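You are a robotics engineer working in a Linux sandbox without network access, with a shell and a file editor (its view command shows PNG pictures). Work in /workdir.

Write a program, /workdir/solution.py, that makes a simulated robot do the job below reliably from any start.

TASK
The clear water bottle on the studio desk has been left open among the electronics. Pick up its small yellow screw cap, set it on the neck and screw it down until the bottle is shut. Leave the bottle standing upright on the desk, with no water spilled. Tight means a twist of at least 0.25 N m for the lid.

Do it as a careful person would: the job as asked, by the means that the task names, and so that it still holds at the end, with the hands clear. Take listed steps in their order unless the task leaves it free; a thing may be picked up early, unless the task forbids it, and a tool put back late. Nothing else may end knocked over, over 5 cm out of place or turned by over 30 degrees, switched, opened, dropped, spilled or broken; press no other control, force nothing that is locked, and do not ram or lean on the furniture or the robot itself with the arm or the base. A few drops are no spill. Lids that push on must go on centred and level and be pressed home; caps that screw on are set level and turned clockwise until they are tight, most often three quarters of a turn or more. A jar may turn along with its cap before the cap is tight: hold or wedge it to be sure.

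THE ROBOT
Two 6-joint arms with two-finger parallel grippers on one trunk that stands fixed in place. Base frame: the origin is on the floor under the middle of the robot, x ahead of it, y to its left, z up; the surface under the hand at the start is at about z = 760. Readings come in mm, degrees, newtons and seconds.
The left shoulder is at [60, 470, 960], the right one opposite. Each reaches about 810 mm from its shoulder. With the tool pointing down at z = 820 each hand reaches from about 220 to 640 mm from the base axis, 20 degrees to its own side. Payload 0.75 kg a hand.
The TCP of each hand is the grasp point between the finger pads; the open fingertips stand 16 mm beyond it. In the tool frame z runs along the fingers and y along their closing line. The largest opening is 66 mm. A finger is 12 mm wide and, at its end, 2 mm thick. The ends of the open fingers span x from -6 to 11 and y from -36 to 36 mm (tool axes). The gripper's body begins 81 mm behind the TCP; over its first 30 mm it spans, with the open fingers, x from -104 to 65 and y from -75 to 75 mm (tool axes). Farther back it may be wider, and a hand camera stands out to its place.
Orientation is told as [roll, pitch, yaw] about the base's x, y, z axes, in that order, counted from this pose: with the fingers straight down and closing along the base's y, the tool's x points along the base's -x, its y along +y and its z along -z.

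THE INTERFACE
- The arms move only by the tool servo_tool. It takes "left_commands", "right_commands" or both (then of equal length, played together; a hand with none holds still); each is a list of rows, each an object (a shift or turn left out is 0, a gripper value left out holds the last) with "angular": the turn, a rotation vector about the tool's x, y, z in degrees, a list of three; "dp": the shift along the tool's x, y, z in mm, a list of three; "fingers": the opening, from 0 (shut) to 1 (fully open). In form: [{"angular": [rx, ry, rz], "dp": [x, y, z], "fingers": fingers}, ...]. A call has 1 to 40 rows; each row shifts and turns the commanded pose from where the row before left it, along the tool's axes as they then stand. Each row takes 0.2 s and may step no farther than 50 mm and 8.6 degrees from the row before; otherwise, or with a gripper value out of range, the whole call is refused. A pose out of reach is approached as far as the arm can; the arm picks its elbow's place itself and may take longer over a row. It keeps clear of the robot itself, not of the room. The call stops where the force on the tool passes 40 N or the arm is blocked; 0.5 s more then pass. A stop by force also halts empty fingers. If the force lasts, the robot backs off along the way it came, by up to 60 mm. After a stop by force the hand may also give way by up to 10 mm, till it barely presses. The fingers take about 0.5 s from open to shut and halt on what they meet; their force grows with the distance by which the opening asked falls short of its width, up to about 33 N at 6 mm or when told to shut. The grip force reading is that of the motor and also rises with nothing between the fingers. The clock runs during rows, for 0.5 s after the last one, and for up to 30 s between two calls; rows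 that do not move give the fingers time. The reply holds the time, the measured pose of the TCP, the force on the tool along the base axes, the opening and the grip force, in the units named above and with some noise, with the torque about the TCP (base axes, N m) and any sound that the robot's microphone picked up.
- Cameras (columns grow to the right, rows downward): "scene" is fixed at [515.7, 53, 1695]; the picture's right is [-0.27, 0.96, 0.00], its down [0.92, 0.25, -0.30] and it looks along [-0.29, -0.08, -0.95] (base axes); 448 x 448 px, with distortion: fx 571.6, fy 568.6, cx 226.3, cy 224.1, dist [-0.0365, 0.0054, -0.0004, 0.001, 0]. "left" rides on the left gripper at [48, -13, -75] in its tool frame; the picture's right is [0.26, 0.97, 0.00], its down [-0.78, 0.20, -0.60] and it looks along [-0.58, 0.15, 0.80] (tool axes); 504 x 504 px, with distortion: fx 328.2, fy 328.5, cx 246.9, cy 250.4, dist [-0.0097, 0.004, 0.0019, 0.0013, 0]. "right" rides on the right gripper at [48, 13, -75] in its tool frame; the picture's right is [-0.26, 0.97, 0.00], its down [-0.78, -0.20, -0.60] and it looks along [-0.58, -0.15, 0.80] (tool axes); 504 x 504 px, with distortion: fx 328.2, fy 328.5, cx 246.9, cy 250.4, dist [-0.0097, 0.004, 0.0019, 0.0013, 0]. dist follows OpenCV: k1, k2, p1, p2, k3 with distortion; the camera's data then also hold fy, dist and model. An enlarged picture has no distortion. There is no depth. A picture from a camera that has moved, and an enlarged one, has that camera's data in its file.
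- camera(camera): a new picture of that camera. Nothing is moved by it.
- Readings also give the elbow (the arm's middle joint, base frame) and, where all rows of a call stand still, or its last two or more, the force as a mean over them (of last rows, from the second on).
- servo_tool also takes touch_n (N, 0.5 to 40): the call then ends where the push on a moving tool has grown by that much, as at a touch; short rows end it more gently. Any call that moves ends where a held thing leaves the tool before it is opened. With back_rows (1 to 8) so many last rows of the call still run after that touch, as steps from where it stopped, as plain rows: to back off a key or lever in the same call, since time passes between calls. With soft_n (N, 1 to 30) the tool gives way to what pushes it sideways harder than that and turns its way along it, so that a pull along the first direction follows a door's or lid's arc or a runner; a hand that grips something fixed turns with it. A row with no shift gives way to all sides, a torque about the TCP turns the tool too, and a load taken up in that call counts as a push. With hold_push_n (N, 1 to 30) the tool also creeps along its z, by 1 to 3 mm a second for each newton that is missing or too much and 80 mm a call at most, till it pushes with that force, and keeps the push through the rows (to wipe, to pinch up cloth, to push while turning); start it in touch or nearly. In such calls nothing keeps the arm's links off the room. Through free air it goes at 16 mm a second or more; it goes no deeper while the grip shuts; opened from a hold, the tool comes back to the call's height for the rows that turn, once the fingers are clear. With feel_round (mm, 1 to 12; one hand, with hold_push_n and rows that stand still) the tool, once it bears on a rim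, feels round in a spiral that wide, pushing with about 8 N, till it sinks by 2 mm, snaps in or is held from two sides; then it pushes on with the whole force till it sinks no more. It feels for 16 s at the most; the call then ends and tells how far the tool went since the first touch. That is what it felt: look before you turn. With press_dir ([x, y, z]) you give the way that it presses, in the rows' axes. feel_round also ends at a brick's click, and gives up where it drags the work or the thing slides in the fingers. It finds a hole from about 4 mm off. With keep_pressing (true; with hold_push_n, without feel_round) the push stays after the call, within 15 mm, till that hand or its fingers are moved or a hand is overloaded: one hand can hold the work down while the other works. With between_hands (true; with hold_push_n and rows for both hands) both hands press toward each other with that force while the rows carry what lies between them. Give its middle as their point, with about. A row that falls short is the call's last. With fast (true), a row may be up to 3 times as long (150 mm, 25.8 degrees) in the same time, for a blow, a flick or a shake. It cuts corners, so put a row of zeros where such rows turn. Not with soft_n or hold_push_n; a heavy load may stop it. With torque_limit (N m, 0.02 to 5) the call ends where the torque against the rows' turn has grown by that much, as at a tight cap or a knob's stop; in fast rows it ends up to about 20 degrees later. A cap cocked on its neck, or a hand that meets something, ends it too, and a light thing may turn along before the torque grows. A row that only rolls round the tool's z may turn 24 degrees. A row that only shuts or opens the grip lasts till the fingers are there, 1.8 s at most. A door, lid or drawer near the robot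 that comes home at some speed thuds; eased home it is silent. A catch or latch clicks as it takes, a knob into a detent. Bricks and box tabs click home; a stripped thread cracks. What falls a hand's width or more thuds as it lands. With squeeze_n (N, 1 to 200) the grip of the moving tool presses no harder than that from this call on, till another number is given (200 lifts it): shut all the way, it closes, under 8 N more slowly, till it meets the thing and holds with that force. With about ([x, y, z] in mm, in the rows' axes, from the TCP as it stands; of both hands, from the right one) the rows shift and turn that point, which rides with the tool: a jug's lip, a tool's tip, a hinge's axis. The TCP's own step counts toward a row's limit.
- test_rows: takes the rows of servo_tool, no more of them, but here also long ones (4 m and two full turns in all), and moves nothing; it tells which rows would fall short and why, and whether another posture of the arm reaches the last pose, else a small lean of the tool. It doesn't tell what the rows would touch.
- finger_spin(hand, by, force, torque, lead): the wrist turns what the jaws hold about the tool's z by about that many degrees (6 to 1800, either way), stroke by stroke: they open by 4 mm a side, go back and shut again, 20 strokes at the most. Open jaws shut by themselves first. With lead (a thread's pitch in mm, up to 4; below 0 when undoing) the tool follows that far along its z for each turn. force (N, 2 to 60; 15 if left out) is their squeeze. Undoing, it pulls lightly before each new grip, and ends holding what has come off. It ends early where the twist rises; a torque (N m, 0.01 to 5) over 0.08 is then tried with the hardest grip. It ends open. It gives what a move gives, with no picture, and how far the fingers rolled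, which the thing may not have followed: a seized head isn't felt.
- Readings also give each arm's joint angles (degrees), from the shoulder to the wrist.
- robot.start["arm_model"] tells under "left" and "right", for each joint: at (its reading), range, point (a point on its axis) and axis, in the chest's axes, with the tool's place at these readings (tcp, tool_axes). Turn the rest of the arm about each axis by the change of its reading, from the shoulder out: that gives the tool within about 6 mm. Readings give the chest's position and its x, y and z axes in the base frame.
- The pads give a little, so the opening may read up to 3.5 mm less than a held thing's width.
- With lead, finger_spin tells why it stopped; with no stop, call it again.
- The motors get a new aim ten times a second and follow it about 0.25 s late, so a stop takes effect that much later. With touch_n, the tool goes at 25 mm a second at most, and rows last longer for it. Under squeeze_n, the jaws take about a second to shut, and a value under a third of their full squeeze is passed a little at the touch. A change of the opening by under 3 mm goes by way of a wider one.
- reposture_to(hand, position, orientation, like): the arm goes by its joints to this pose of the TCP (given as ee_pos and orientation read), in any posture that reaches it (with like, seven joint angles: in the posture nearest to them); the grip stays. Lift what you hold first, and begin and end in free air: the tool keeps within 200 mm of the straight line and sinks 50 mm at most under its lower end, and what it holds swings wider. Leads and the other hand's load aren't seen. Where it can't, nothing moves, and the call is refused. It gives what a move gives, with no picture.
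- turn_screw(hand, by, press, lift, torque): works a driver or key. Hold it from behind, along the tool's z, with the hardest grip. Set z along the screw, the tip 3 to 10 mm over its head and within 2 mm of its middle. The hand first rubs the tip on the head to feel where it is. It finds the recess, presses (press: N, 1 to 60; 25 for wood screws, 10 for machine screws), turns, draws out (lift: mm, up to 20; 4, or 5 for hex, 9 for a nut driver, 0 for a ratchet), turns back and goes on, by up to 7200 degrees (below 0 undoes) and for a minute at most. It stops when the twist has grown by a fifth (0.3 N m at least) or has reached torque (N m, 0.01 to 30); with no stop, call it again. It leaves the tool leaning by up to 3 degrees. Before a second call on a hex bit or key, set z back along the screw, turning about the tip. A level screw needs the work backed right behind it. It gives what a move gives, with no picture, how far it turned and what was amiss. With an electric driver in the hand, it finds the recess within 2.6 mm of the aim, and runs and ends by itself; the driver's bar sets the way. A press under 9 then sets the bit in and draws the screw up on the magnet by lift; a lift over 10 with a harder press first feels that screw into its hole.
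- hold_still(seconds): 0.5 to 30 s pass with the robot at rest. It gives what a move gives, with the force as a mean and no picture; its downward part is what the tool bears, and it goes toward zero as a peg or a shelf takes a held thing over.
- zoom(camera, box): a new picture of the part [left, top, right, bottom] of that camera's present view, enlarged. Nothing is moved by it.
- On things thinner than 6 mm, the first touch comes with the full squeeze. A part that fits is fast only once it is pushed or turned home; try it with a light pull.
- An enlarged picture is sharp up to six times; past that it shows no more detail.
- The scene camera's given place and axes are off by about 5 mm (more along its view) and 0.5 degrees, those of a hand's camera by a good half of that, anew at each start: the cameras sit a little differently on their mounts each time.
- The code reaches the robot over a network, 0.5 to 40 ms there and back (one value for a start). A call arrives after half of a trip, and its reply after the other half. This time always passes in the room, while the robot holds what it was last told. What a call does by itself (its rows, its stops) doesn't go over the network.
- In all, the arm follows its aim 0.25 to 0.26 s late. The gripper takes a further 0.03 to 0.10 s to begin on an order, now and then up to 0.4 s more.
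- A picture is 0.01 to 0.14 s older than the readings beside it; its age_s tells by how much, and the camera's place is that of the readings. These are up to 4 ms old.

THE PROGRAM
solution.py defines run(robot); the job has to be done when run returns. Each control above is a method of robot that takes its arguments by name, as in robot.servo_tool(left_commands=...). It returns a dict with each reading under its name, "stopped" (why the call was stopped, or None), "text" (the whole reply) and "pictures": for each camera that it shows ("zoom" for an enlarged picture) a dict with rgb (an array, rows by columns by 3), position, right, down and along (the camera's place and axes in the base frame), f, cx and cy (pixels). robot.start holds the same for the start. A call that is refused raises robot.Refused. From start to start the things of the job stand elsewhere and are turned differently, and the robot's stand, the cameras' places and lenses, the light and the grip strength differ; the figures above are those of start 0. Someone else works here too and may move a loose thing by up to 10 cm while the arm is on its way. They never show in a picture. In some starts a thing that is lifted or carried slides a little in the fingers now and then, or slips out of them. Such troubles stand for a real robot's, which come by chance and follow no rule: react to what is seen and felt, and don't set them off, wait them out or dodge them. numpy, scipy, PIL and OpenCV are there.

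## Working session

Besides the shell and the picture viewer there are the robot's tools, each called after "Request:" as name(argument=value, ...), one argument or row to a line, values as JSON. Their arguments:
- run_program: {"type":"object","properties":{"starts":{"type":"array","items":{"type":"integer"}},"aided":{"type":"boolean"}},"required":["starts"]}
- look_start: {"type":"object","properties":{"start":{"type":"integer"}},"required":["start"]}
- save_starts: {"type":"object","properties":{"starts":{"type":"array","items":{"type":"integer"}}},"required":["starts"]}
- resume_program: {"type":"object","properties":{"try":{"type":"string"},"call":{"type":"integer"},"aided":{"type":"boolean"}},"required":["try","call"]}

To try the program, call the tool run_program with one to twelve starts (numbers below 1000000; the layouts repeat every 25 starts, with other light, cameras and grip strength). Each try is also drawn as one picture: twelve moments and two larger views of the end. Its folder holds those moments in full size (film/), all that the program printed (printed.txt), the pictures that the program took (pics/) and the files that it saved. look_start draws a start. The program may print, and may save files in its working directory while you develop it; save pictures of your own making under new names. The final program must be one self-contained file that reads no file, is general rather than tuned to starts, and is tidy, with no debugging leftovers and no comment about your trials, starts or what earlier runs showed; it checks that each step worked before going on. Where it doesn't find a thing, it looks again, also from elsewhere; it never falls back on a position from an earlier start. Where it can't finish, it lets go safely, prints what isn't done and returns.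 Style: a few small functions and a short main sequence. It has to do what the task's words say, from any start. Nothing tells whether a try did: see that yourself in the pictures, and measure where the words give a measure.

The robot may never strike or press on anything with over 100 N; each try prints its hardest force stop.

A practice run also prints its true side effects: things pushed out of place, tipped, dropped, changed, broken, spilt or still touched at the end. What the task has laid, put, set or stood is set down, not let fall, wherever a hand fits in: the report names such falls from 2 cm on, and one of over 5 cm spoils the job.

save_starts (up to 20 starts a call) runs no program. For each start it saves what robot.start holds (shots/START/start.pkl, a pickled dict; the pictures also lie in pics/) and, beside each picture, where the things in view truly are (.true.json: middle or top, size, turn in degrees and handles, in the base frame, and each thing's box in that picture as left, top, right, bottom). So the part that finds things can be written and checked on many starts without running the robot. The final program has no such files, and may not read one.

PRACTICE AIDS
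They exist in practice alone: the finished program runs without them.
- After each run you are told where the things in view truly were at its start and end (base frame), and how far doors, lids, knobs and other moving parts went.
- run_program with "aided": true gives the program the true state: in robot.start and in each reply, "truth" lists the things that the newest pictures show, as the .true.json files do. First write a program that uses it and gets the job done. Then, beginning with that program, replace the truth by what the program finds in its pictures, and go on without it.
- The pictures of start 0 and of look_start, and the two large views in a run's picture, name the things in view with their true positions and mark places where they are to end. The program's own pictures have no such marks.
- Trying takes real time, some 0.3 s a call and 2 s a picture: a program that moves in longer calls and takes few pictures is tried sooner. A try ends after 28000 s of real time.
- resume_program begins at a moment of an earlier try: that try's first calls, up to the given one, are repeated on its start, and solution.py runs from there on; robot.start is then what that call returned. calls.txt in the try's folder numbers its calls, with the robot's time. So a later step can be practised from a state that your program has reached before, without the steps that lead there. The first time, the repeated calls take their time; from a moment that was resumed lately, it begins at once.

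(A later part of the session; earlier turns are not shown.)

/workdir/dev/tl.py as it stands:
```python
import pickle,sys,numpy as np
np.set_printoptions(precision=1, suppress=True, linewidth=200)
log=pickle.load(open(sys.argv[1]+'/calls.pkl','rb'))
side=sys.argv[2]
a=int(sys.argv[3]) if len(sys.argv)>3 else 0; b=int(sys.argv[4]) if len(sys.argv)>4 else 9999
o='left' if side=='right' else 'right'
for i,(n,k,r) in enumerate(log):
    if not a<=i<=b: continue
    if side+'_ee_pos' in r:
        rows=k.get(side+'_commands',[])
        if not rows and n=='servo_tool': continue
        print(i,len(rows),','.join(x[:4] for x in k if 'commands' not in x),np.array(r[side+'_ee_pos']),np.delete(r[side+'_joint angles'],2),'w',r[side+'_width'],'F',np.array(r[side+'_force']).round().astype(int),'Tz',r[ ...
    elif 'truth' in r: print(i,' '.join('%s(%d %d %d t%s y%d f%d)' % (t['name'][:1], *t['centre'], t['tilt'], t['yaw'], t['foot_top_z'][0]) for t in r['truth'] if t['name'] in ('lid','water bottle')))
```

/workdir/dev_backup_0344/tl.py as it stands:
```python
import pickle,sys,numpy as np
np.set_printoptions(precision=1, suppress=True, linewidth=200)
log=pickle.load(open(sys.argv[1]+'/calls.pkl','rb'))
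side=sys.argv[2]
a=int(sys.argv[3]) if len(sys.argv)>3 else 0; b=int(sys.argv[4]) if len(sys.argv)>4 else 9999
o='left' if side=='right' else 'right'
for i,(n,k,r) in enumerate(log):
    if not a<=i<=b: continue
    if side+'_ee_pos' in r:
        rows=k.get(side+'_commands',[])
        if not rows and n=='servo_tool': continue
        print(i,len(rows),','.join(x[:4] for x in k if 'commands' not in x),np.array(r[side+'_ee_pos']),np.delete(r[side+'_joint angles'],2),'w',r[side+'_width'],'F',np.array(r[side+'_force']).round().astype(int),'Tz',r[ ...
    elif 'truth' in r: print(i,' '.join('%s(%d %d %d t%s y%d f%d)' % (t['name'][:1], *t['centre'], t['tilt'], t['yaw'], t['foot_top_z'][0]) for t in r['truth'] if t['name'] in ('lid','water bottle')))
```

Request:
run_program(
  starts=[100,102,103,104,106,107,109,110],
  aided=true,
)

```text
start 100: the program ran to its end; ended at 190 s after 183 calls; force stops 0; side effects: none; picture: runs/028_start100/film.png
truly, at the start (base frame, mm): water bottle middle [461.0, 39.0, 866.0], turned 109.0 degrees; lid middle [340.0, -20.0, 766.0], turned -90.0 degrees
truly, at the end (base frame, mm): water bottle middle [411.0, -117.0, 866.0], turned 109.0 degrees; lid middle [411.0, -117.0, 970.0], turned -9.0 degrees; menu key middle [586.0, 28.0, 767.0], slid to -0.0 (shut 0.0, open 1.0); second control key middle [586.0, 3.0, 767.0], slid to -0.0 (shut 0.0, open 1.0); second alt key middle [586.0, 51.0, 767.0], slid to -0.0 (shut 0.0, open 1.0); keypad enter key middle [588.0, -138.0, 767.0], slid to -0.0 (shut 0.0, open 1.0); left arrow key middle [587.0, -24.0, 767.0], slid to -0.0 (shut 0.0, open 1.0); down arrow key middle [587.0, -42.0, 767.0], slid to -0.0 (shut 0.0, open 1.0); keypad full-stop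 key middle [588.0, -119.0, 767.0], slid to -0.0 (shut 0.0, open 1.0); main click button middle [556.0, -367.0, 776.0], slid to -0.0 (shut 0.0, open 1.0); right arrow key middle [587.0, -60.0, 767.0], slid to -0.0 (shut 0.0, open 1.0); second shift key middle [604.0, 15.0, 767.0], slid to -0.0 (shut 0.0, open 1.0); keypad tab key middle [606.0, -137.0, 767.0], slid to -0.0 (shut 0.0, open 1.0); slash key middle [604.0, 49.0, 767.0], slid to -0.0 (shut 0.0, open 1.0); full-stop key middle [604.0, 67.0, 767.0], slid to -0.0 (shut 0.0, open 1.0); keypad zero key middle [588.0, -92.0, 767.0], slid to -0.0 (shut 0.0, open 1.0)
truly, parts that move: control key slides from 0 (shut) to 1 (open) mm: -0 at the start, -0 to -0 on the way, -0 at the end; fn key slides from 0 (shut) to 1 (open) mm: -0 at the start, -0 to -0 on the way, -0 at the end; alt key slides from 0 (shut) to 1 (open) mm: -0 at the start, -0 to -0 on the way, -0 at the end; shift key slides from 0 (shut) to 1 (open) mm: -0 at the start, -0 to -0 on the way, -0 at the end; letter z key slides from 0 (shut) to 1 (open) mm: -0 at the start, -0 to -0 on the way, -0 at the end; letter x key slides from 0 (shut) to 1 (open) mm: -0 at the start, -0 to -0 on the way, -0 at the end; caps key slides from 0 (shut) to 1 (open) mm: -0 at the start, -0 to -0 on the way, -0 at the end; letter c key slides from 0 (shut) to 1 (open) mm: -0 at the start, -0 to -0 on the way, -0 at the end
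The bottle is shut and stands upright; the last twist read 0.52 N m.

start 102: the program ran to its end; ended at 622 s after 577 calls; force stops 0; side effects: none; picture: runs/028_start102/film.png
truly, at the start (base frame, mm): water bottle middle [365.0, 62.0, 866.0], turned 1.0 degrees; lid middle [440.0, -120.0, 766.0], turned -90.0 degrees
truly, at the end (base frame, mm): water bottle middle [422.0, -127.0, 866.0], turned -6.0 degrees; lid middle [429.0, -315.0, 766.0], turned -3.0 degrees; main click button middle [656.0, -467.0, 776.0], slid to -0.0 (shut 0.0, open 1.0); menu click button middle [660.0, -529.0, 776.0], slid to -0.0 (shut 0.0, open 1.0); trackball ball middle [703.0, -495.0, 795.0], turned -90.0 degrees; space bar middle [685.0, 26.0, 767.0], slid to -0.0 (shut 0.0, open 1.0); trackball middle [698.0, -498.0, 776.0], turned -88.0 degrees; second alt key middle [686.0, -49.0, 767.0], slid to -0.0 (shut 0.0, open 1.0); menu key middle [686.0, -72.0, 767.0], slid to -0.0 (shut 0.0, open 1.0); alt key middle [683.0, 101.0, 767.0], slid to -0.0 (shut 0.0, open 1.0); second control key middle [686.0, -97.0, 767.0], slid to -0.0 (shut 0.0, open 1.0); letter m key middle [703.0, 4.0, 767.0], slid to -0.0 (shut 0.0, open 1.0); comma key middle [703.0, -14.0, 767.0], slid to -0.0 (shut 0.0, open 1.0); letter n key middle [703.0, 22.0, 767.0], slid to -0.0 (shut 0.0, open 1.0); full-stop key middle [704.0, -33.0, 767.0], slid to -0.0 (shut 0.0, open 1.0); letter b key middle [703.0, 40.0, 767.0], slid to -0.0 (shut 0.0, open 1.0)
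truly, parts that move: keypad zero key slides from 0 (shut) to 1 (open) mm: -0 at the start, -0 to -0 on the way, -0 at the end; right arrow key slides from 0 (shut) to 1 (open) mm: -0 at the start, -0 to -0 on the way, -0 at the end; keypad full-stop key slides from 0 (shut) to 1 (open) mm: -0 at the start, -0 to -0 on the way, -0 at the end; down arrow key slides from 0 (shut) to 1 (open) mm: -0 at the start, -0 to -0 on the way, -0 at the end; keypad enter key slides from 0 (shut) to 1 (open) mm: -0 at the start, -0 to -0 on the way, -0 at the end; left arrow key slides from 0 (shut) to 1 (open) mm: -0 at the start, -0 to -0 on the way, -0 at the end; second control key slides from 0 (shut) to 1 (open) mm: -0 at the start, -0 to -0 on the way, -0 at the end; keypad one key slides from 0 (shut) to 1 (open) mm: -0 at the start, -0 to -0 on the way, -0 at the end
Starting over: the right hand lost sight of the capped neck.
Starting over: the cap doesn't take the thread.
Starting over: the right hand lost sight of the cap.
Starting over: the right hand lost sight of the cap.
Starting over: the right hand lost sight of the cap.
Not done: the cap is not on the bottle.

start 103: the program ran to its end; ended at 320 s after 454 calls; force stops 0; side effects: water/cap on the floor; water/cap was dropped, not set down; picture: runs/028_start103/film.png
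truly, at the start (base frame, mm): water bottle middle [438.0, 72.0, 866.0], turned -157.0 degrees; lid middle [490.0, -170.0, 766.0], turned -90.0 degrees
truly, at the end (base frame, mm): water bottle middle [437.0, -134.0, 866.0], turned -163.0 degrees; cassette middle [440.0, -830.0, 766.0], turned -83.0 degrees; cassette middle [560.0, -840.0, 766.0], turned -102.0 degrees; sticky notes middle [400.0, 510.0, 765.0], turned -78.0 degrees; cassette lid middle [502.0, -1022.0, 815.0], turned to 0.3 degrees (shut 0.0, open 100.0); cassette player middle [512.0, -1022.0, 787.0], turned -90.0 degrees
truly, parts that move: down arrow key slides from 0 (shut) to 1 (open) mm: -0 at the start, -0 to -0 on the way, -0 at the end; left arrow key slides from 0 (shut) to 1 (open) mm: -0 at the start, -0 to -0 on the way, -0 at the end; right arrow key slides from 0 (shut) to 1 (open) mm: -0 at the start, -0 to -0 on the way, -0 at the end; second control key slides from 0 (shut) to 1 (open) mm: -0 at the start, -0 to -0 on the way, -0 at the end; keypad zero key slides from 0 (shut) to 1 (open) mm: -0 at the start, -0 to -0 on the way, -0 at the end; menu key slides from 0 (shut) to 1 (open) mm: -0 at the start, -0 to -0 on the way, -0 at the end; main click button slides from 0 (shut) to 1 (open) mm: -0 at the start, -0 to -0 on the way, -0 at the end; keypad enter key slides from 0 (shut) to 1 (open) mm: -0 at the start, -0 to -0 on the way, -0 at the end
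Starting over: the right hand lost sight of the capped neck.
Starting over: the cap is not to be seen.
Starting over: the cap is not to be seen.
Starting over: the cap is not to be seen.
Starting over: the cap is not to be seen.
Not done: the cap is not on the bottle.

start 104: the program ran to its end; ended at 168 s after 159 calls; force stops 0; side effects: none; picture: runs/028_start104/film.png
truly, at the start (base frame, mm): water bottle middle [440.0, 47.0, 866.0], turned -19.0 degrees; lid middle [390.0, -70.0, 766.0], turned -90.0 degrees
truly, at the end (base frame, mm): water bottle middle [411.0, -118.0, 866.0], turned -22.0 degrees; lid middle [411.0, -118.0, 970.0], turned -44.0 degrees; keypad enter key middle [638.0, -188.0, 767.0], slid to -0.0 (shut 0.0, open 1.0); keypad full-stop key middle [638.0, -169.0, 767.0], slid to -0.0 (shut 0.0, open 1.0); keypad zero key middle [638.0, -142.0, 767.0], slid to -0.0 (shut 0.0, open 1.0); keypad tab key middle [656.0, -187.0, 767.0], slid to -0.0 (shut 0.0, open 1.0); keypad three key middle [656.0, -169.0, 767.0], slid to -0.0 (shut 0.0, open 1.0); right arrow key middle [637.0, -110.0, 767.0], slid to -0.0 (shut 0.0, open 1.0); keypad two key middle [656.0, -151.0, 767.0], slid to -0.0 (shut 0.0, open 1.0); keypad one key middle [656.0, -133.0, 767.0], slid to -0.0 (shut 0.0, open 1.0); keypad equals key middle [675.0, -187.0, 768.0], slid to -0.0 (shut 0.0, open 1.0); keypad six key middle [674.0, -169.0, 768.0], slid to -0.0 (shut 0.0, open 1.0); second alt key middle [636.0, 1.0, 767.0], slid to -0.0 (shut 0.0, open 1.0); menu key middle [636.0, -22.0, 767.0], slid to -0.0 (shut 0.0, open 1.0); keypad five key middle [674.0, -151.0, 768.0], slid to -0.0 (shut 0.0, open 1.0); space bar middle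 [635.0, 76.0, 767.0], slid to -0.0 (shut 0.0, open 1.0)
truly, parts that move: control key slides from 0 (shut) to 1 (open) mm: -0 at the start, -0 to -0 on the way, -0 at the end; keypad enter key slides from 0 (shut) to 1 (open) mm: -0 at the start, -0 to -0 on the way, -0 at the end; keypad full-stop key slides from 0 (shut) to 1 (open) mm: -0 at the start, -0 to -0 on the way, -0 at the end; keypad zero key slides from 0 (shut) to 1 (open) mm: -0 at the start, -0 to -0 on the way, -0 at the end; right arrow key slides from 0 (shut) to 1 (open) mm: -0 at the start, -0 to -0 on the way, -0 at the end; down arrow key slides from 0 (shut) to 1 (open) mm: -0 at the start, -0 to -0 on the way, -0 at the end; keypad tab key slides from 0 (shut) to 1 (open) mm: -0 at the start, -0 to -0 on the way, -0 at the end; keypad three key slides from 0 (shut) to 1 (open) mm: -0 at the start, -0 to -0 on the way, -0 at the end
The bottle is shut and stands upright; the last twist read 0.50 N m.

start 106: the program ran to its end; ended at 176 s after 163 calls; force stops 0; side effects: none; picture: runs/028_start106/film.png
truly, at the start (base frame, mm): water bottle middle [427.0, 29.0, 866.0], turned -151.0 degrees; lid middle [340.0, -120.0, 766.0], turned -90.0 degrees; right arrow key middle [587.0, -160.0, 767.0], slid to -0.0 (shut 0.0, open 1.0); keypad zero key middle [588.0, -192.0, 767.0], slid to -0.0 (shut 0.0, open 1.0); down arrow key middle [587.0, -142.0, 767.0], slid to -0.0 (shut 0.0, open 1.0); left arrow key middle [587.0, -124.0, 767.0], slid to -0.0 (shut 0.0, open 1.0); keypad full-stop key middle [588.0, -219.0, 767.0], slid to -0.0 (shut 0.0, open 1.0); keypad enter key middle [588.0, -237.0, 767.0], slid to -0.0 (shut 0.0, open 1.0); second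 control key middle [586.0, -96.0, 767.0], slid to -0.0 (shut 0.0, open 1.0); alt key middle [583.0, 101.0, 767.0], slid to -0.0 (shut 0.0, open 1.0); fn key middle [583.0, 124.0, 767.0], slid to -0.0 (shut 0.0, open 1.0); control key middle [583.0, 149.0, 767.0], slid to -0.0 (shut 0.0, open 1.0); menu key middle [586.0, -71.0, 767.0], slid to -0.0 (shut 0.0, open 1.0); keypad one key middle [606.0, -183.0, 767.0], slid to -0.0 (shut 0.0, open 1.0); up arrow key middle [605.0, -142.0, 767.0], slid to -0.0 (shut 0.0, open 1.0)
truly, at the end (base frame, mm): water bottle middle [406.0, -117.0, 866.0], turned -156.0 degrees; lid middle [406.0, -117.0, 970.0], turned -5.0 degrees; keypad full-stop key middle [588.0, -219.0, 767.0], slid to -0.0 (shut 0.0, open 1.0); keypad zero key middle [588.0, -192.0, 767.0], slid to -0.0 (shut 0.0, open 1.0); keypad enter key middle [588.0, -237.0, 767.0], slid to -0.0 (shut 0.0, open 1.0); right arrow key middle [587.0, -160.0, 767.0], slid to -0.0 (shut 0.0, open 1.0); down arrow key middle [587.0, -142.0, 767.0], slid to -0.0 (shut 0.0, open 1.0); keypad two key middle [606.0, -201.0, 767.0], slid to -0.0 (shut 0.0, open 1.0); keypad three key middle [606.0, -219.0, 767.0], slid to -0.0 (shut 0.0, open 1.0); keypad one key middle [606.0, -183.0, 767.0], slid to -0.0 (shut 0.0, open 1.0); left arrow key middle [587.0, -124.0, 767.0], slid to -0.0 (shut 0.0, open 1.0); keypad tab key middle [606.0, -237.0, 767.0], slid to -0.0 (shut 0.0, open 1.0); up arrow key middle [605.0, -142.0, 767.0], slid to -0.0 (shut 0.0, open 1.0); keypad five key middle [624.0, -201.0, 768.0], slid to -0.0 (shut 0.0, open 1.0); keypad six key middle [624.0, -219.0, 768.0], slid to -0.0 (shut 0.0, open 1.0); keypad four key middle [624.0, -182.0, 768.0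], slid to -0.0 (shut 0.0, open 1.0)
truly, parts that move: right arrow key slides from 0 (shut) to 1 (open) mm: -0 at the start, -0 to -0 on the way, -0 at the end; keypad zero key slides from 0 (shut) to 1 (open) mm: -0 at the start, -0 to -0 on the way, -0 at the end; down arrow key slides from 0 (shut) to 1 (open) mm: -0 at the start, -0 to -0 on the way, -0 at the end; left arrow key slides from 0 (shut) to 1 (open) mm: -0 at the start, -0 to -0 on the way, -0 at the end; keypad full-stop key slides from 0 (shut) to 1 (open) mm: -0 at the start, -0 to -0 on the way, -0 at the end; keypad enter key slides from 0 (shut) to 1 (open) mm: -0 at the start, -0 to -0 on the way, -0 at the end; second control key slides from 0 (shut) to 1 (open) mm: -0 at the start, -0 to -0 on the way, -0 at the end; alt key slides from 0 (shut) to 1 (open) mm: -0 at the start, -0 to -0 on the way, -0 at the end
The bottle is shut and stands upright; the last twist read 0.52 N m.

start 107: the program ran to its end; ended at 188 s after 146 calls; force stops 0; side effects: none; picture: runs/028_start107/film.png
truly, at the start (base frame, mm): water bottle middle [448.0, 29.0, 866.0], turned 30.0 degrees; lid middle [490.0, -170.0, 766.0], turned -90.0 degrees
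truly, at the end (base frame, mm): water bottle middle [440.0, -151.0, 866.0], turned 31.0 degrees; lid middle [440.0, -151.0, 970.0], turned 119.0 degrees; keypad zero key middle [738.0, -242.0, 767.0], slid to -0.0 (shut 0.0, open 1.0); keypad full-stop key middle [738.0, -269.0, 767.0], slid to -0.0 (shut 0.0, open 1.0); right arrow key middle [737.0, -210.0, 767.0], slid to -0.0 (shut 0.0, open 1.0); keypad enter key middle [738.0, -288.0, 767.0], slid to -0.0 (shut 0.0, open 1.0); down arrow key middle [737.0, -192.0, 767.0], slid to -0.0 (shut 0.0, open 1.0); left arrow key middle [737.0, -174.0, 767.0], slid to -0.0 (shut 0.0, open 1.0); second control key middle [736.0, -147.0, 767.0], slid to -0.0 (shut 0.0, open 1.0); keypad two key middle [756.0, -251.0, 767.0], slid to -0.0 (shut 0.0, open 1.0); keypad one key middle [756.0, -233.0, 767.0], slid to -0.0 (shut 0.0, open 1.0); keypad three key middle [756.0, -269.0, 767.0], slid to -0.0 (shut 0.0, open 1.0); keypad tab key middle [756.0, -287.0, 767.0], slid to -0.0 (shut 0.0, open 1.0); up arrow key middle [755.0, -192.0, 767.0], slid to -0.0 (shut 0.0, open 1.0); menu key middle [736.0, -122.0, 767.0], slid to -0.0 (shut 0.0, open 1.0); second alt key middle [736.0, -99.0, 767.0], slid to -0.0 (shut 0.0, open 1.0)
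truly, parts that move: left arrow key slides from 0 (shut) to 1 (open) mm: -0 at the start, -0 to -0 on the way, -0 at the end; down arrow key slides from 0 (shut) to 1 (open) mm: -0 at the start, -0 to -0 on the way, -0 at the end; right arrow key slides from 0 (shut) to 1 (open) mm: -0 at the start, -0 to -0 on the way, -0 at the end; second control key slides from 0 (shut) to 1 (open) mm: -0 at the start, -0 to -0 on the way, -0 at the end; keypad zero key slides from 0 (shut) to 1 (open) mm: -0 at the start, -0 to -0 on the way, -0 at the end; menu key slides from 0 (shut) to 1 (open) mm: -0 at the start, -0 to -0 on the way, -0 at the end; main click button slides from 0 (shut) to 1 (open) mm: -0 at the start, -0 to -0 on the way, -0 at the end; keypad enter key slides from 0 (shut) to 1 (open) mm: -0 at the start, -0 to -0 on the way, -0 at the end
The bottle is shut and stands upright; the last twist read 0.47 N m.

start 109: the program ran to its end; ended at 194 s after 165 calls; force stops 0; side effects: none; picture: runs/028_start109/film.png
truly, at the start (base frame, mm): water bottle middle [481.0, 73.0, 866.0], turned -16.0 degrees; headphone lead middle [335.0, 742.0, 765.0]; lid middle [340.0, -120.0, 766.0], turned -90.0 degrees; wired headphones middle [567.0, 760.0, 794.0], turned -90.0 degrees; sticky notes middle [250.0, 560.0, 765.0], turned -78.0 degrees; headphone plug middle [451.0, 560.0, 767.0], turned -90.0 degrees; desk microphone head middle [716.0, 845.0, 932.0], turned to -0.0 degrees (shut -20.0, open 20.0); second control key middle [586.0, -96.0, 767.0], slid to -0.0 (shut 0.0, open 1.0); menu key middle [586.0, -71.0, 767.0], slid to -0.0 (shut 0.0, open 1.0); left arrow key middle [587.0, -124.0, 767.0], slid to -0.0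 (shut 0.0, open 1.0); second alt key middle [586.0, -49.0, 767.0], slid to -0.0 (shut 0.0, open 1.0); down arrow key middle [587.0, -142.0, 767.0], slid to -0.0 (shut 0.0, open 1.0)
truly, at the end (base frame, mm): water bottle middle [410.0, -104.0, 866.0], turned -26.0 degrees; lid middle [410.0, -104.0, 970.0], turned 121.0 degrees; keypad full-stop key middle [588.0, -219.0, 767.0], slid to -0.0 (shut 0.0, open 1.0); keypad zero key middle [588.0, -192.0, 767.0], slid to -0.0 (shut 0.0, open 1.0); keypad enter key middle [588.0, -237.0, 767.0], slid to -0.0 (shut 0.0, open 1.0); right arrow key middle [587.0, -160.0, 767.0], slid to -0.0 (shut 0.0, open 1.0); down arrow key middle [587.0, -142.0, 767.0], slid to -0.0 (shut 0.0, open 1.0); keypad two key middle [606.0, -201.0, 767.0], slid to -0.0 (shut 0.0, open 1.0); keypad three key middle [606.0, -219.0, 767.0], slid to -0.0 (shut 0.0, open 1.0); keypad one key middle [606.0, -183.0, 767.0], slid to -0.0 (shut 0.0, open 1.0); left arrow key middle [587.0, -124.0, 767.0], slid to -0.0 (shut 0.0, open 1.0); keypad tab key middle [606.0, -237.0, 767.0], slid to -0.0 (shut 0.0, open 1.0); space bar middle [585.0, 26.0, 767.0], slid to -0.0 (shut 0.0, open 1.0); up arrow key middle [605.0, -142.0, 767.0], slid to -0.0 (shut 0.0, open 1.0); second alt key middle [586.0, -49.0, 767.0], slid to -0.0 (shut 0.0, open 1.0); second control key middle [586.0, -96.0, 767.0], slid to -0.0 (shut 0.0, open 1.0)
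truly, parts that move: desk microphone head turns from -20 (shut) to 20 (open) degrees: -0 at the start, -0 to -0 on the way, -0 at the end; second control key slides from 0 (shut) to 1 (open) mm: -0 at the start, -0 to -0 on the way, -0 at the end; menu key slides from 0 (shut) to 1 (open) mm: -0 at the start, -0 to -0 on the way, -0 at the end; left arrow key slides from 0 (shut) to 1 (open) mm: -0 at the start, -0 to -0 on the way, -0 at the end; second alt key slides from 0 (shut) to 1 (open) mm: -0 at the start, -0 to -0 on the way, -0 at the end; down arrow key slides from 0 (shut) to 1 (open) mm: -0 at the start, -0 to -0 on the way, -0 at the end; control key slides from 0 (shut) to 1 (open) mm: -0 at the start, -0 to -0 on the way, -0 at the end; fn key slides from 0 (shut) to 1 (open) mm: -0 at the start, -0 to -0 on the way, -0 at the end
The bottle is shut and stands upright; the last twist read 0.46 N m.

start 110: the program ran to its end; ended at 208 s after 186 calls; force stops 0; side effects: none; picture: runs/028_start110/film.png
truly, at the start (base frame, mm): water bottle middle [402.0, 42.0, 866.0], turned 163.0 degrees; lid middle [490.0, -70.0, 766.0], turned -90.0 degrees
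truly, at the end (base frame, mm): water bottle middle [422.0, -116.0, 866.0], turned 155.0 degrees; lid middle [422.0, -116.0, 970.0], turned -4.0 degrees; keypad enter key middle [738.0, -188.0, 767.0], slid to -0.0 (shut 0.0, open 1.0); keypad full-stop key middle [738.0, -169.0, 767.0], slid to -0.0 (shut 0.0, open 1.0); keypad zero key middle [738.0, -142.0, 767.0], slid to -0.0 (shut 0.0, open 1.0); right arrow key middle [737.0, -110.0, 767.0], slid to -0.0 (shut 0.0, open 1.0); keypad tab key middle [756.0, -187.0, 767.0], slid to -0.0 (shut 0.0, open 1.0); keypad three key middle [756.0, -169.0, 767.0], slid to -0.0 (shut 0.0, open 1.0); second alt key middle [736.0, 1.0, 767.0], slid to -0.0 (shut 0.0, open 1.0); down arrow key middle [737.0, -92.0, 767.0], slid to -0.0 (shut 0.0, open 1.0); menu key middle [736.0, -22.0, 767.0], slid to -0.0 (shut 0.0, open 1.0); keypad two key middle [756.0, -151.0, 767.0], slid to -0.0 (shut 0.0, open 1.0); space bar middle [735.0, 76.0, 767.0], slid to -0.0 (shut 0.0, open 1.0); second control key middle [736.0, -47.0, 767.0], slid to -0.0 (shut 0.0, open 1.0); keypad one key middle [756.0, -133.0, 767.0], slid to -0.0 (shut 0.0, open 1.0); keypad six key middle [774.0, -169.0, 768.0], slid to -0.0 (shut 0.0, open 1.0)
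truly, parts that move: keypad enter key slides from 0 (shut) to 1 (open) mm: -0 at the start, -0 to -0 on the way, -0 at the end; keypad full-stop key slides from 0 (shut) to 1 (open) mm: -0 at the start, -0 to -0 on the way, -0 at the end; keypad zero key slides from 0 (shut) to 1 (open) mm: -0 at the start, -0 to -0 on the way, -0 at the end; right arrow key slides from 0 (shut) to 1 (open) mm: -0 at the start, -0 to -0 on the way, -0 at the end; main click button slides from 0 (shut) to 1 (open) mm: -0 at the start, -0 to -0 on the way, -0 at the end; menu click button slides from 0 (shut) to 1 (open) mm: -0 at the start, -0 to -0 on the way, -0 at the end; alt key slides from 0 (shut) to 1 (open) mm: -0 at the start, -0 to -0 on the way, -0 at the end; fn key slides from 0 (shut) to 1 (open) mm: -0 at the start, -0 to -0 on the way, -0 at the end
Starting over: the cap lies out of the right arm's reach.
The bottle is shut and stands upright; the last twist read 0.50 N m.
```

```bash
cd /workdir; cp dev/final_v1.py solution.py; for s in 100 102 103 104 106 107 109 110; do echo "== $s"; grep "INJECT\|touch \[\|seated\|TROUBLE\|TEXT\|grip_cap r c\|lower_cap\|held_cap" runs/028_start$s/notes.txt | grep -v "torque grew" | sed 's/  */ /g; s/c 0\.[0-9]* sh \[[^]]*\]//; s/the commanded pose is now the measured one//' | cut -c1-190 | head -${N:-17} | tail -n +3; done
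```

```text
== 100
[118 t109] held_cap r c [ 409.6 -220.9 1012.6] tool [ 0.6 -0. 18.2]  | w(419 -108 866 t0 y109 f760) l(408 -218 1013 t1 y-89 f1006)
[122 t112] held_cap r c [ 419.2 -103.7 995.6] tool [ 0.6 0. 18.2]  | w(419 -108 866 t0 y109 f760) l(417 -101 996 t1 y-89 f989)
[123 t112] lower_cap r b [ 422.5 -110.7 955.8] tool [ 8.1 -2.9 57.9]  | w(419 -108 866 t0 y109 f760) l(417 -101 996 t1 y-89 f989)
[123 t112] INJECT [-0.4 1.6 0. ]
[128 t119] touch [-0.1 1.5 22.9] [ 422.3 -108.7 996.9]
[134 t131] grip_cap r c [ 420.4 -112.8 971.1] tool [-1.7 -0.5 11.1]  | w(419 -108 867 t0 y109 f760) l(419 -108 972 t0 y151 f965)
[148 t141] grip_cap r c [ 420.3 -112.9 971.1] tool [ 0.1 -0.7 12.4]  | w(419 -109 866 t0 y109 f760) l(419 -109 972 t0 y151 f965)
[150 t146] seated [ 4.5 -2.6 15.5] pulled 0.90 30.40
[163 t156] grip_cap r c [ 418.4 -114.4 971.1] tool [-4.8 0.2 11.3]  | w(416 -110 867 t0 y109 f760) l(416 -110 972 t0 y151 f965)
[169 t160] grip_cap r c [ 417.9 -114.1 971.5] tool [-0.5 -1.2 10.5]  | w(416 -110 867 t0 y109 f760) l(416 -110 972 t0 y151 f965)
== 102
[90 t80] held_cap r c [ 409.8 -219.2 1013. ] tool [-0.6 0.2 19.4]  | w(413 -108 866 t0 y-2 f760) l(403 -216 1014 t1 y-87 f1007)
[94 t84] held_cap r c [ 415.8 -101. 991.3] tool [-0.5 0.2 19.3]  | w(413 -108 866 t0 y-2 f760) l(409 -101 993 t1 y-86 f987)
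[95 t84] lower_cap r b [ 422.5 -107.7 954.9] tool [ 6.5 -6.2 55.7]  | w(413 -108 866 t0 y-2 f760) l(409 -101 993 t1 y-86 f987)
[95 t84] INJECT [1. 1.5 0. ]
[100 t90] touch [ 1.9 1.3 22.4] [ 424.6 -106.9 996.6]
[102 t97] TEXT servo_tool ['heard: thud']
[108 t103] grip_cap r c None tool [-5.9 -3.9 16.3]  | w(414 -108 867 t0 y-2 f760) l(488 -212 766 t180 y118 f760)
[108 t103] TROUBLE the right hand lost sight of the capped neck w(414 -108 867 t0 y-2 f760) l(488 -212 766 t180 y118 f760)
[187 t180] grip_cap r c [ 492.4 -210.2 769.3] tool [ 0.6 1.7 10.7]  | w(419 -40 866 t0 y-4 f760) l(488 -212 766 t180 y118 f760)
[193 t184] grip_cap r c [ 492.4 -209.9 769.3] tool [-0.7 0.1 10.9]  | w(419 -40 866 t0 y-4 f760) l(488 -212 766 t180 y118 f760)
[196 t187] held_cap r c [ 488.7 -213.2 785.4] tool [-0.3 0.2 10.8]  | w(419 -40 866 t0 y-4 f760) l(484 -214 783 t178 y119 f775)
[250 t237] held_cap r c [ 413.2 -220.9 1012.5] tool [-0.5 0.1 11. ]  | w(420 -126 867 t0 y-5 f760) l(406 -220 1010 t180 y122 f1003)
[253 t240] held_cap r c [ 419.8 -111.3 1006.6] tool [-0.4 0.2 10.9]  | w(420 -126 867 t0 y-5 f760) l(413 -114 1005 t178 y123 f997)
[254 t240] lower_cap r b [ 429.1 -120.5 959.2] tool [ 8.4 -9.6 58.3]  | w(420 -126 867 t0 y-5 f760) l(413 -113 1004 t178 y123 f997)
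[259 t246] touch [ 0.7 -0.8 21.9] [ 429.8 -121.7 992. ]
== 103
[87 t80] held_cap r c [ 436.1 -245.6 1012.3] tool [-0.6 0.1 17.7]  | w(437 -133 867 t0 y-163 f760) l(435 -244 1012 t0 y-90 f1006)
[91 t83] held_cap r c [ 437.6 -124.2 996.1] tool [-0.5 0.1 17.6]  | w(437 -133 867 t0 y-163 f760) l(436 -123 996 t0 y-90 f989)
[92 t83] lower_cap r b [ 438.8 -134.7 958.2] tool [10.1 -1. 55.4]  | w(437 -133 867 t0 y-163 f760) l(436 -123 995 t0 y-90 f989)
[92 t83] INJECT [1.1 1.7 0. ]
[96 t88] touch [ 0.8 2.2 21.6] [ 439.6 -133.1 997.5]
[98 t96] TEXT servo_tool ['heard: thud, thud']
[110 t106] grip_cap r c None tool [-3.7 -4.7 15.1]  | w(437 -134 867 t0 y-163 f760)
[110 t106] TROUBLE the right hand lost sight of the capped neck w(437 -134 867 t0 y-163 f760)
[194 t152] TROUBLE the cap is not to be seen w(437 -134 866 t0 y-163 f760)
[278 t199] TROUBLE the cap is not to be seen w(437 -134 866 t0 y-163 f760)
[361 t246] TROUBLE the cap is not to be seen w(437 -134 866 t0 y-163 f760)
[444 t297] TROUBLE the cap is not to be seen w(437 -134 866 t0 y-163 f760)
== 104
[114 t100] held_cap r c [ 408.8 -217.7 1014.6] tool [-0. -0.1 18.3]  | w(426 -108 867 t0 y-21 f760) l(411 -216 1012 t1 y-92 f1006)
[118 t103] held_cap r c [ 420.7 -100.3 999. ] tool [ 0.1 -0. 18.1]  | w(426 -108 867 t0 y-21 f760) l(421 -95 995 t1 y-93 f989)
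[119 t103] lower_cap r b [ 426.5 -113. 961.4] tool [13.1 -5.8 55.6]  | w(426 -108 867 t0 y-21 f760) l(421 -95 995 t1 y-93 f989)
[119 t103] INJECT [2.8 1.8 0. ]
[128 t114] touch [ 3.5 1.5 21.3] [ 429.9 -111.6 1000.8]
[134 t126] grip_cap r c [ 425.7 -113.4 975.8] tool [-1.4 -0.9 11.6]  | w(427 -108 867 t0 y-21 f760) l(427 -108 972 t0 y148 f966)
[136 t131] seated [ 7.2 -6.2 15.4] pulled 0.50 30.30
[141 t135] grip_cap r c [ 424.7 -113.7 975.9] tool [-3. -1. 10.3]  | w(426 -110 867 t1 y-21 f760) l(426 -108 973 t1 y147 f966)
[144 t137] grip_cap r c [ 424.7 -113.5 976.4] tool [ 0.9 -0.6 11.5]  | w(426 -110 867 t1 y-21 f760) l(426 -108 973 t1 y147 f966)
== 106
[75 t69] held_cap r c [ 409.7 -218.4 1014.8] tool [-0.4 0.2 18.1]  | w(412 -110 867 t0 y-147 f760) l(409 -217 1015 t1 y-91 f1008)
[79 t72] held_cap r c [413.8 -99.8 995.2] tool [-0.3 0.1 18.1]  | w(412 -110 867 t0 y-147 f760) l(412 -98 995 t1 y-90 f989)
[80 t72] lower_cap r b [ 414.5 -111.4 956.3] tool [11.7 -0.1 56.9]  | w(412 -110 867 t0 y-147 f760) l(412 -98 995 t1 y-90 f988)
[80 t72] INJECT [-0.7 1.4 0. ]
[92 t86] touch [ 0.6 -0.1 16.7] [ 415.2 -111.9 991. ]
[102 t101] grip_cap r c [ 413.9 -113.5 973.1] tool [-2.6 0. 10.1]  | w(413 -110 867 t0 y-147 f760) l(413 -110 973 t0 y-125 f966)
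[119 t113] grip_cap r c [ 413.6 -113.7 973. ] tool [ 0.8 -0.9 12.5]  | w(413 -110 867 t0 y-147 f760) l(412 -110 973 t0 y-125 f966)
[121 t118] seated [ 4.3 -4.9 16.6] pulled 0.30 30.40
[134 t128] grip_cap r c [ 412.3 -114.9 973.2] tool [-4.7 0.1 11. ]  | w(411 -112 866 t0 y-147 f760) l(411 -112 973 t0 y-125 f966)
[144 t136] grip_cap r c [ 411.9 -114.5 973.1] tool [-0.2 -0.2 11. ]  | w(411 -112 866 t0 y-147 f760) l(411 -112 973 t0 y-125 f966)
== 107
[83 t78] held_cap r c [ 449.8 -261.7 1013.9] tool [-1. -0.1 18.5]  | w(442 -149 867 t0 y34 f760) l(448 -260 1014 t0 y-89 f1007)
[87 t82] held_cap r c [ 446. -141.1 995.9] tool [-1. -0. 18.3]  | w(442 -149 867 t0 y34 f760) l(443 -140 996 t1 y-89 f989)
[88 t82] lower_cap r b [ 446. -150.8 958.5] tool [ 9. 0.2 55.6]  | w(442 -149 867 t0 y34 f760) l(443 -140 995 t1 y-89 f989)
[88 t82] INJECT [2.4 0.5 0. ]
[93 t88] touch [ 2.5 -0.4 20.9] [ 448.5 -152.1 997.7]
[98 t101] grip_cap r c [ 444.9 -151.6 973.6] tool [-3.7 -2.9 13.3]  | w(443 -149 867 t0 y33 f760) l(443 -149 973 t0 y153 f967)
[106 t106] grip_cap r c [ 445.2 -151.8 973.5] tool [-0.3 0.9 12.1]  | w(443 -149 867 t0 y33 f760) l(443 -149 973 t0 y153 f966)
[108 t112] seated [ 4.8 -3.4 19.9] pulled 31.50 30.20
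[111 t116] held_cap r c [ 445.7 -143.1 994.7] tool [-0.8 -0. 12.3]  | w(442 -150 867 t0 y33 f760) l(443 -142 995 t2 y38 f988)
[112 t116] lower_cap r b [ 445.2 -150.8 958. ] tool [ 6.7 0.3 49. ]  | w(442 -150 867 t0 y33 f760) l(444 -142 995 t3 y38 f988)
[117 t122] touch [ 0.4 0.8 15. ] [ 445.4 -150.9 985.3]
[118 t139] TEXT servo_tool ['the right tool went since the first touch: [0.0, 0.9, 0.0]']
[120 t148] seated [ 2.7 -1.3 16. ] pulled 0.30 30.10
[125 t155] grip_cap r c [ 444.6 -150.5 971.6] tool [-3.5 -1.4 12.4]  | w(443 -149 867 t1 y32 f760) l(443 -148 972 t1 y-82 f965)
[131 t159] grip_cap r c [ 444.7 -151.1 971.7] tool [-0.8 0.9 11.1]  | w(442 -149 867 t1 y32 f760) l(443 -148 972 t1 y-82 f965)
== 109
[83 t78] held_cap r c [ 408.3 -219.2 1014.1] tool [-0.8 0. 17.8]  | w(414 -111 867 t0 y-16 f760) l(405 -220 1017 t2 y-87 f1009)
[87 t82] held_cap r c [ 417.7 -101.2 988.3] tool [-0.9 0. 17.9]  | w(414 -111 867 t0 y-16 f760) l(414 -106 991 t1 y-87 f984)
[88 t82] lower_cap r b [ 419. -107. 954.4] tool [ 4.9 -1.4 51.8]  | w(414 -111 867 t0 y-16 f760) l(414 -105 991 t1 y-87 f984)
[88 t82] INJECT [ 3.3 -0.9 0. ]
[94 t90] touch [ 2.7 -0.6 21.8] [ 421.7 -108.5 994.1]
[102 t104] grip_cap r c [ 418.4 -108.7 970.8] tool [-4.8 -1.6 11.2]  | w(414 -111 867 t0 y-16 f760) l(415 -111 973 t0 y153 f967)
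[111 t111] grip_cap r c [ 418.1 -108.4 970.7] tool [ 0.4 -0.3 10.9]  | w(414 -111 867 t0 y-16 f760) l(415 -111 973 t0 y153 f966)
[113 t116] seated [ 5.1 0.8 19.3] pulled 42.90 30.50
[118 t122] held_cap r c [ 417.4 -102.4 991.9] tool [-0.7 -0.1 12.6]  | w(414 -111 867 t0 y-16 f760) l(413 -107 995 t1 y33 f988)
[119 t122] lower_cap r b [ 419.5 -107. 954. ] tool [ 3.8 -2.3 50.5]  | w(414 -111 867 t0 y-16 f760) l(413 -107 995 t1 y33 f988)
[125 t130] touch [ 0.3 0.3 23.5] [ 419.6 -107.6 990.1]
[126 t138] TEXT servo_tool ['the right tool went since the first touch: [-2.5, -1.7, -6.5]', 'stopped in row 5 (right hand): it sank and bears again, or is held from two sides; ']
[128 t147] seated [ 2.6 -0.3 16.6] pulled 0.70 30.50
[147 t164] grip_cap r c [ 415.9 -109. 968.9] tool [-2.5 -2.3 8. ]  | w(412 -112 867 t1 y-17 f760) l(413 -111 972 t1 y-87 f965)
[151 t166] grip_cap r c [ 416.1 -108.9 968.9] tool [ 0.8 0.4 10.6]  | w(412 -112 867 t1 y-17 f760) l(413 -111 972 t1 y-87 f965)
== 110
[91 t99] held_cap r c [482.6 -73. 770.7] tool [-0.7 0.3 9.9]  | w(402 113 866 t0 y163 f760) l(484 -76 773 t4 y-90 f765)
[134 t138] held_cap r c [ 409. -216.2 1022.1] tool [-0.8 0.2 10.1]  | w(430 -111 867 t0 y163 f760) l(411 -220 1023 t1 y-90 f1016)
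[138 t141] held_cap r c [ 424.7 -98.4 1005.5] tool [-0.8 0.2 10. ]  | w(430 -111 867 t0 y163 f760) l(427 -103 1007 t1 y-90 f1000)
[139 t141] lower_cap r b [ 427.5 -107.2 958.1] tool [ 8.3 -2.5 57.3]  | w(430 -112 867 t0 y163 f760) l(427 -103 1007 t1 y-90 f1000)
[139 t141] INJECT [-2.4 1.6 0. ]
[151 t155] touch [-0.2 -0. 13.2] [ 427.5 -108. 981.3]
[153 t164] seated [ 3.8 -2.9 12.7] pulled 0.50 29.80
[159 t171] grip_cap r c [ 424.5 -109.1 969.5] tool [-2.3 -1.2 12.1]  | w(427 -114 867 t1 y163 f760) l(427 -112 972 t1 y148 f965)
[169 t178] grip_cap r c [ 424.2 -109.4 969.5] tool [ 0.2 -0.7 11.3]  | w(427 -114 867 t1 y163 f760) l(427 -112 972 t1 y148 f965)
```

```bash
cd /workdir; python3 dev/tl.py runs/028_start102 right 94 104; python3 dev/tl.py runs/028_start103 right 92 100; python3 dev/tl.py runs/028_start100 right 123 131;  python3 dev/tl.py runs/028_start107 right 88 96; head -22 runs/028_start110/notes.txt | cut -c1-220; python3 -c "
import pickle
L=pickle.load(open('dev/layouts.pkl','rb'))
print(L)"
```

```text
94 w(413 -108 866 t0 y-2 f760) l(409 -101 993 t1 y-86 f987)
95 w(413 -108 866 t0 y-2 f760) l(409 -101 993 t1 y-86 f987)
96 3 hold,pres [ 421.1 -104.8 1001.9] [ 47.4  35.8  48.1  -5.6  98.7 -43.3] w 30.2 F [3 5 7] Tz -0.08 ow 33.7 
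97 3 hold,pres [ 424.1 -107.   997. ] [ 47.   35.8  48.9  -5.5  97.8 -43.7] w 30.2 F [2 4 6] Tz -0.06 ow 33.7 
98 3 hold,pres [ 424.4 -106.9  996.4] [ 47.   35.5  49.6  -5.5  97.  -43.7] w 30.2 F [13 14 19] Tz -0.05 ow 33.7 
99 3 hold,pres [ 423.6 -107.4  996.7] [ 47.   36.3  48.2  -5.5  98.6 -43.5] w 30.2 F [-17 -18  -6] Tz 0.07 ow 33.7 
100 3 hold,pres [ 424.6 -106.9  996.6] [ 47.1  35.9  48.9  -5.7  97.8 -43.4] w 30.2 F [ 9  9 16] Tz 0.03 ow 33.7 
101 24 hold,torq,abou [ 427.7 -110.6  996.1] [46.7 35.5 49.7 -6.1 97.1 76.2] w 30.2 F [ -8 -13   0] Tz 0.09 ow 33.7 
102 3 sque [ 424.2 -107.9  990.9] [47.1 36.2 49.5 -5.8 97.5 76.4] w 50.0 F [-7 -8 -1] Tz 0.01 ow 33.7 
103 1  [ 424.9 -107.7  993.6] [47.1 36.3 48.9 -5.9 97.9 76.4] w 50.0 F [0 0 3] Tz 0.02 ow 33.7 
104 1  [ 428.1 -110.9  993.6] [46.6 36.3 48.8 -6.  97.9 76.3] w 50.0 F [-11 -11  -7] Tz 0.02 ow 33.7 
92 w(437 -133 867 t0 y-163 f760) l(436 -123 995 t0 y-90 f989)
93 3 hold,pres [ 439.  -131.2  997.4] [ 41.4  33.   53.5   1.   94.8 -48.4] w 30.4 F [15 15 11] Tz -0.05 ow 34.8 
94 3 hold,pres [ 438.9 -131.5  997.4] [ 41.4  32.4  54.5   1.   93.8 -48.8] w 30.4 F [16 17 10] Tz -0.06 ow 34.8 
95 3 hold,pres [ 439.2 -132.2  997.6] [ 41.3  32.4  54.6   1.   93.8 -49. ] w 30.4 F [15 18 11] Tz -0.07 ow 34.8 
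96 3 hold,pres [ 439.6 -133.1  997.5] [ 41.2  31.8  55.7   0.9  92.8 -49. ] w 30.4 F [16 17 11] Tz 0.04 ow 34.8 
97 24 hold,torq,abou [ 443.  -139.5  997.3] [40.6 30.8 57.3  0.4 91.5 70.6] w 30.4 F [ 8  5 10] Tz 0.08 ow 34.8 
98 3 sque [ 443.  -139.5  997.2] [40.6 30.8 57.4  0.5 91.5 70.7] w 50.3 F [8 7 5] Tz 0.02 ow 34.8 
99 12  [ 442.6 -139.1  996.8] [  40.7   30.8   57.4    0.5   91.5 -163.8] w 50.3 F [-3 -3  2] Tz 0.02 ow 34.8 
100 1  [ 443.5 -138.4  991.8] [  40.7   30.8   58.4    0.3   90.2 -165.3] w 50.3 F [5 3 6] Tz -0.04 ow 34.8 
123 w(419 -108 866 t0 y109 f760) l(417 -101 996 t1 y-89 f989)
124 3 hold,pres [ 419.9 -106.2 1004. ] [ 45.7  35.   48.9  -1.1  98.3 -44.2] w 30.3 F [6 6 6] Tz -0.02 ow 35.7 
125 3 hold,pres [ 422.5 -108.3  996.9] [ 45.4  34.6  51.   -1.2  96.2 -44.6] w 30.3 F [14 16 15] Tz -0.02 ow 35.7 
126 3 hold,pres [ 422.5 -108.1  996.9] [ 45.4  34.6  51.   -1.2  96.2 -45.1] w 30.3 F [5 5 4] Tz -0.03 ow 35.7 
127 3 hold,pres [ 422.4 -108.5  996.9] [ 45.4  33.9  52.   -1.2  95.2 -44.8] w 30.3 F [12 12 12] Tz 0.04 ow 35.7 
128 3 hold,pres [ 422.3 -108.7  996.9] [ 45.4  33.9  52.1  -1.2  95.2 -44.5] w 30.3 F [11 11  9] Tz 0.04 ow 35.7 
129 25 hold,torq,abou [ 422.8 -112.6  989.6] [45.1 33.2 54.8 -1.4 93.4 75. ] w 30.3 F [ 6  6 12] Tz 0.05 ow 35.6 
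130 3 sque [ 422.3 -112.2  989.7] [45.2 33.2 54.7 -1.5 93.4 75.1] w 50.3 F [ 1  2 -1] Tz -0.01 ow 35.6 
131 13  [ 422.5 -111.1  987.1] [  45.2   33.3   55.    -1.3   93.  -164.2] w 50.3 F [-2 -2  1] Tz 0.02 ow 35.6 
88 w(442 -149 867 t0 y34 f760) l(443 -140 995 t1 y-89 f989)
89 3 hold,pres [ 447.  -149.  1005.2] [ 40.1  32.4  53.1  -1.   96.6 -50. ] w 30.2 F [ 0 -1  3] Tz -0.03 ow 33.6 
90 3 hold,pres [ 447.6 -150.3  997.7] [ 39.9  31.7  55.7  -1.1  94.2 -50.2] w 30.2 F [14 14 15] Tz -0.04 ow 33.6 
91 3 hold,pres [ 447.8 -150.5  997.8] [ 39.9  31.7  55.7  -1.1  94.2 -50.1] w 30.2 F [-4 -2  1] Tz 0.04 ow 33.6 
92 3 hold,pres [ 448.  -150.4  997.8] [ 39.9  31.5  56.   -1.1  93.8 -50.1] w 30.2 F [13 13 17] Tz 0.0 ow 33.6 
93 3 hold,pres [ 448.5 -152.1  997.7] [ 39.7  31.5  56.   -1.   94.  -50.5] w 30.2 F [-7 -4 -1] Tz -0.03 ow 33.6 
94 25 hold,torq,abou [ 448.7 -152.2  993.8] [39.7 31.3 57.2 -1.1 92.8 69.3] w 30.2 F [ 6  7 11] Tz 0.06 ow 33.6 
95 3 sque [ 448.8 -152.1  993.6] [39.7 31.3 57.3 -1.  92.7 69.4] w 50.1 F [5 5 4] Tz 0.0 ow 33.6 
96 12  [ 449.4 -153.   989.8] [  39.6   31.8   57.1   -1.3   92.9 -163.9] w 50.1 F [2 2 5] Tz -0.02 ow 33.7 
[5 t6]   find r b [391.4  44.  963.9] tool [-232.8    8.5  106.8] tilt [-0.8 -0.5] skew [-0.5  0.8  0. ] c 0.80 sh [97, 65, 97] | w(402 42 866 t0 y163 f760) l(490 -70 766 t0 y-90 f760)
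[9 t8]   find r c [482.  -58.6 764.8] tool [-130.5  -84.1  300.8] c 0.98 sh [94, 94, 94] | w(402 42 866 t0 y163 f760) l(490 -70 766 t0 y-90 f760)
[12 t15]   reach_bottle l b [395.7  45.2 968.2] tool [-99.9  -4.4 128.8] c 0.88 sh [87, 75, 87] | w(402 42 866 t0 y163 f760) l(490 -70 766 t0 y-90 f760)
[14 t17]   reach_bottle l b [394.9  43.5 964.3] tool [-70.3  -3.3 106.8] tilt [-1.2  0.5] skew [0.5 1.2 0. ] c 0.87 sh [96, 96, 96] | w(402 42 866 t0 y163 f760) l(490 -70 766 t0 y-90 f760)
[16 t18]   close_in l b [396.4  42.7 963.5] tool [-29.5  -3.6  31.3] tilt [-0.1 -0.2] skew [ 0.3  1.3 -0. ] c 0.96 sh [96, 96, 96] | w(402 42 866 t0 y163 f760) l(490 -70 766 t0 y-90 f760)
[21 t23]   find r b [390.6  41.7 961.9] tool [-235.3    9.7  112.8] tilt [ 0.2 -0.6] skew [-1.   0.6 -0. ] c 0.73 sh [96, 72, 96] | w(402 42 866 t0 y163 f760) l(490 -70 766 t0 y-90 f760)
[21 t23] found [390.6  41.7 961.9] [482.  -58.6 764.8] work [ 410. -106.  955.]
[22 t23]   ring_at_hand l b [396.4  44.3 962.5] tool [12.8 -1.8  2.2] c 0.57 sh [93, 93, 93] | w(402 42 866 t0 y163 f760) l(490 -70 766 t0 y-90 f760)
[23 t25]   settle left True 1 err [ 1.2 -0.7 -1.8] [1.2 0.3 0.7] at [396.1  42.4 960.3] q [  37.2   29.3  113.2  -49.2  -65.4 -153.9]
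[24 t27]   grip left (0,) {} 23.40 force 29.30
[27 t30]   settle left True 3 err [-0.3 -2.2 -0.6] [ 0.9 -0.2  0.8] at [393.9  41.2 981.4] q [  37.1   27.   112.7  -50.7  -65.  -151. ]
[29 t30]    hangs [0.  0.  2.6] 0.50 [393.4  41.3 984.6] 23.20 w(401 36 890 t3 y162 f781) l(490 -70 766 t0 y-90 f760)
[31 t32]    hangs [0.  0.  2.6] 0.51 [400.4  65.7 974.9] 23.20 w(407 63 880 t2 y164 f773) l(490 -70 766 t0 y-90 f760)
[33 t33]    hangs [0.  0.  2.6] 0.50 [396.8  90.8 981.7] 23.20 w(404 88 887 t2 y164 f780) l(490 -70 766 t0 y-90 f760)
[35 t35]    hangs [0.  0.  0.6] 0.49 [394.4 117.9 983.5] 23.20 w(401 115 889 t2 y163 f781) l(490 -70 766 t0 y-90 f760)
[45 t47]   grip left (66,) {} 65.90 force 0.00
[46 t47]   ring_at_hand l b [396.9 114.6 963.3] tool [ 1.8 -1.1  2.8] c 0.58 sh [48, 50, 88] | w(402 113 866 t0 y163 f760) l(490 -70 766 t0 y-90 f760)
[46 t47] TROUBLE the cap lies out of the right arm's reach w(402 113 866 t0 y163 f760) l(490 -70 766 t0 y-90 f760)
[47 t49]   grip right (66,) {} 66.00 force 0.10
[51 t55]   grip left (66,) {} 65.90 force 0.00
[57 t65]   find r b [387.  113.7 963.7] tool [-307.2   11.1  112.8] tilt [-0.2  0.6] skew [-0.4  0.8  0. ] c 0.81 sh [100, 100, 100] | w(402 113 866 t0 y163 f760) l(490 -70 766 t0 y-90 f760)
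[61 t67]   find r c [481.5 -58.6 765.6] tool [-131.4  -84.   307.6] c 0.99 sh [93, 93, 93] | w(402 113 866 t0 y163 f760) l(490 -70 766 t0 y-90 f760)
{12: ((399, 15), (340, -120)), 6: ((427, 29), (340, -120)), 4: ((440, 47), (390, -70)), 8: ((367, 44), (440, -120)), 18: ((338, 84), (340, -120)), 16: ((405, 44), (490, -70)), 23: ((383, 53), (440, -20)), 22: ((488, 26), (340, -20)), 11: ((415, 24), (340, -20)), 15: ((369, 10), (390, -120)), 5: ((415, -27), (340, -70)), 19: ((442, 83), (490, -170)), 13: ((505, 96), (340, -20)), 7: ((448, 29), (490, -170)), 2: ((365, 62), (440, -120)), 21: ((343, 68), (440, -20)), 14: ((356, 49), (440, -120)), 20: ((408, 58), (340, -70)), 1: ((354, 50), (340, -20)), 10: ((402, 42), (490, -70)), 24: ((397, 19), (440, -220)), 0: ((461, 39), (340, -20)), 3: ((438, 72), (490, -170)), 9: ((481, 73), (340, -120)), 17: ((350, 82), (440, -120))}
```

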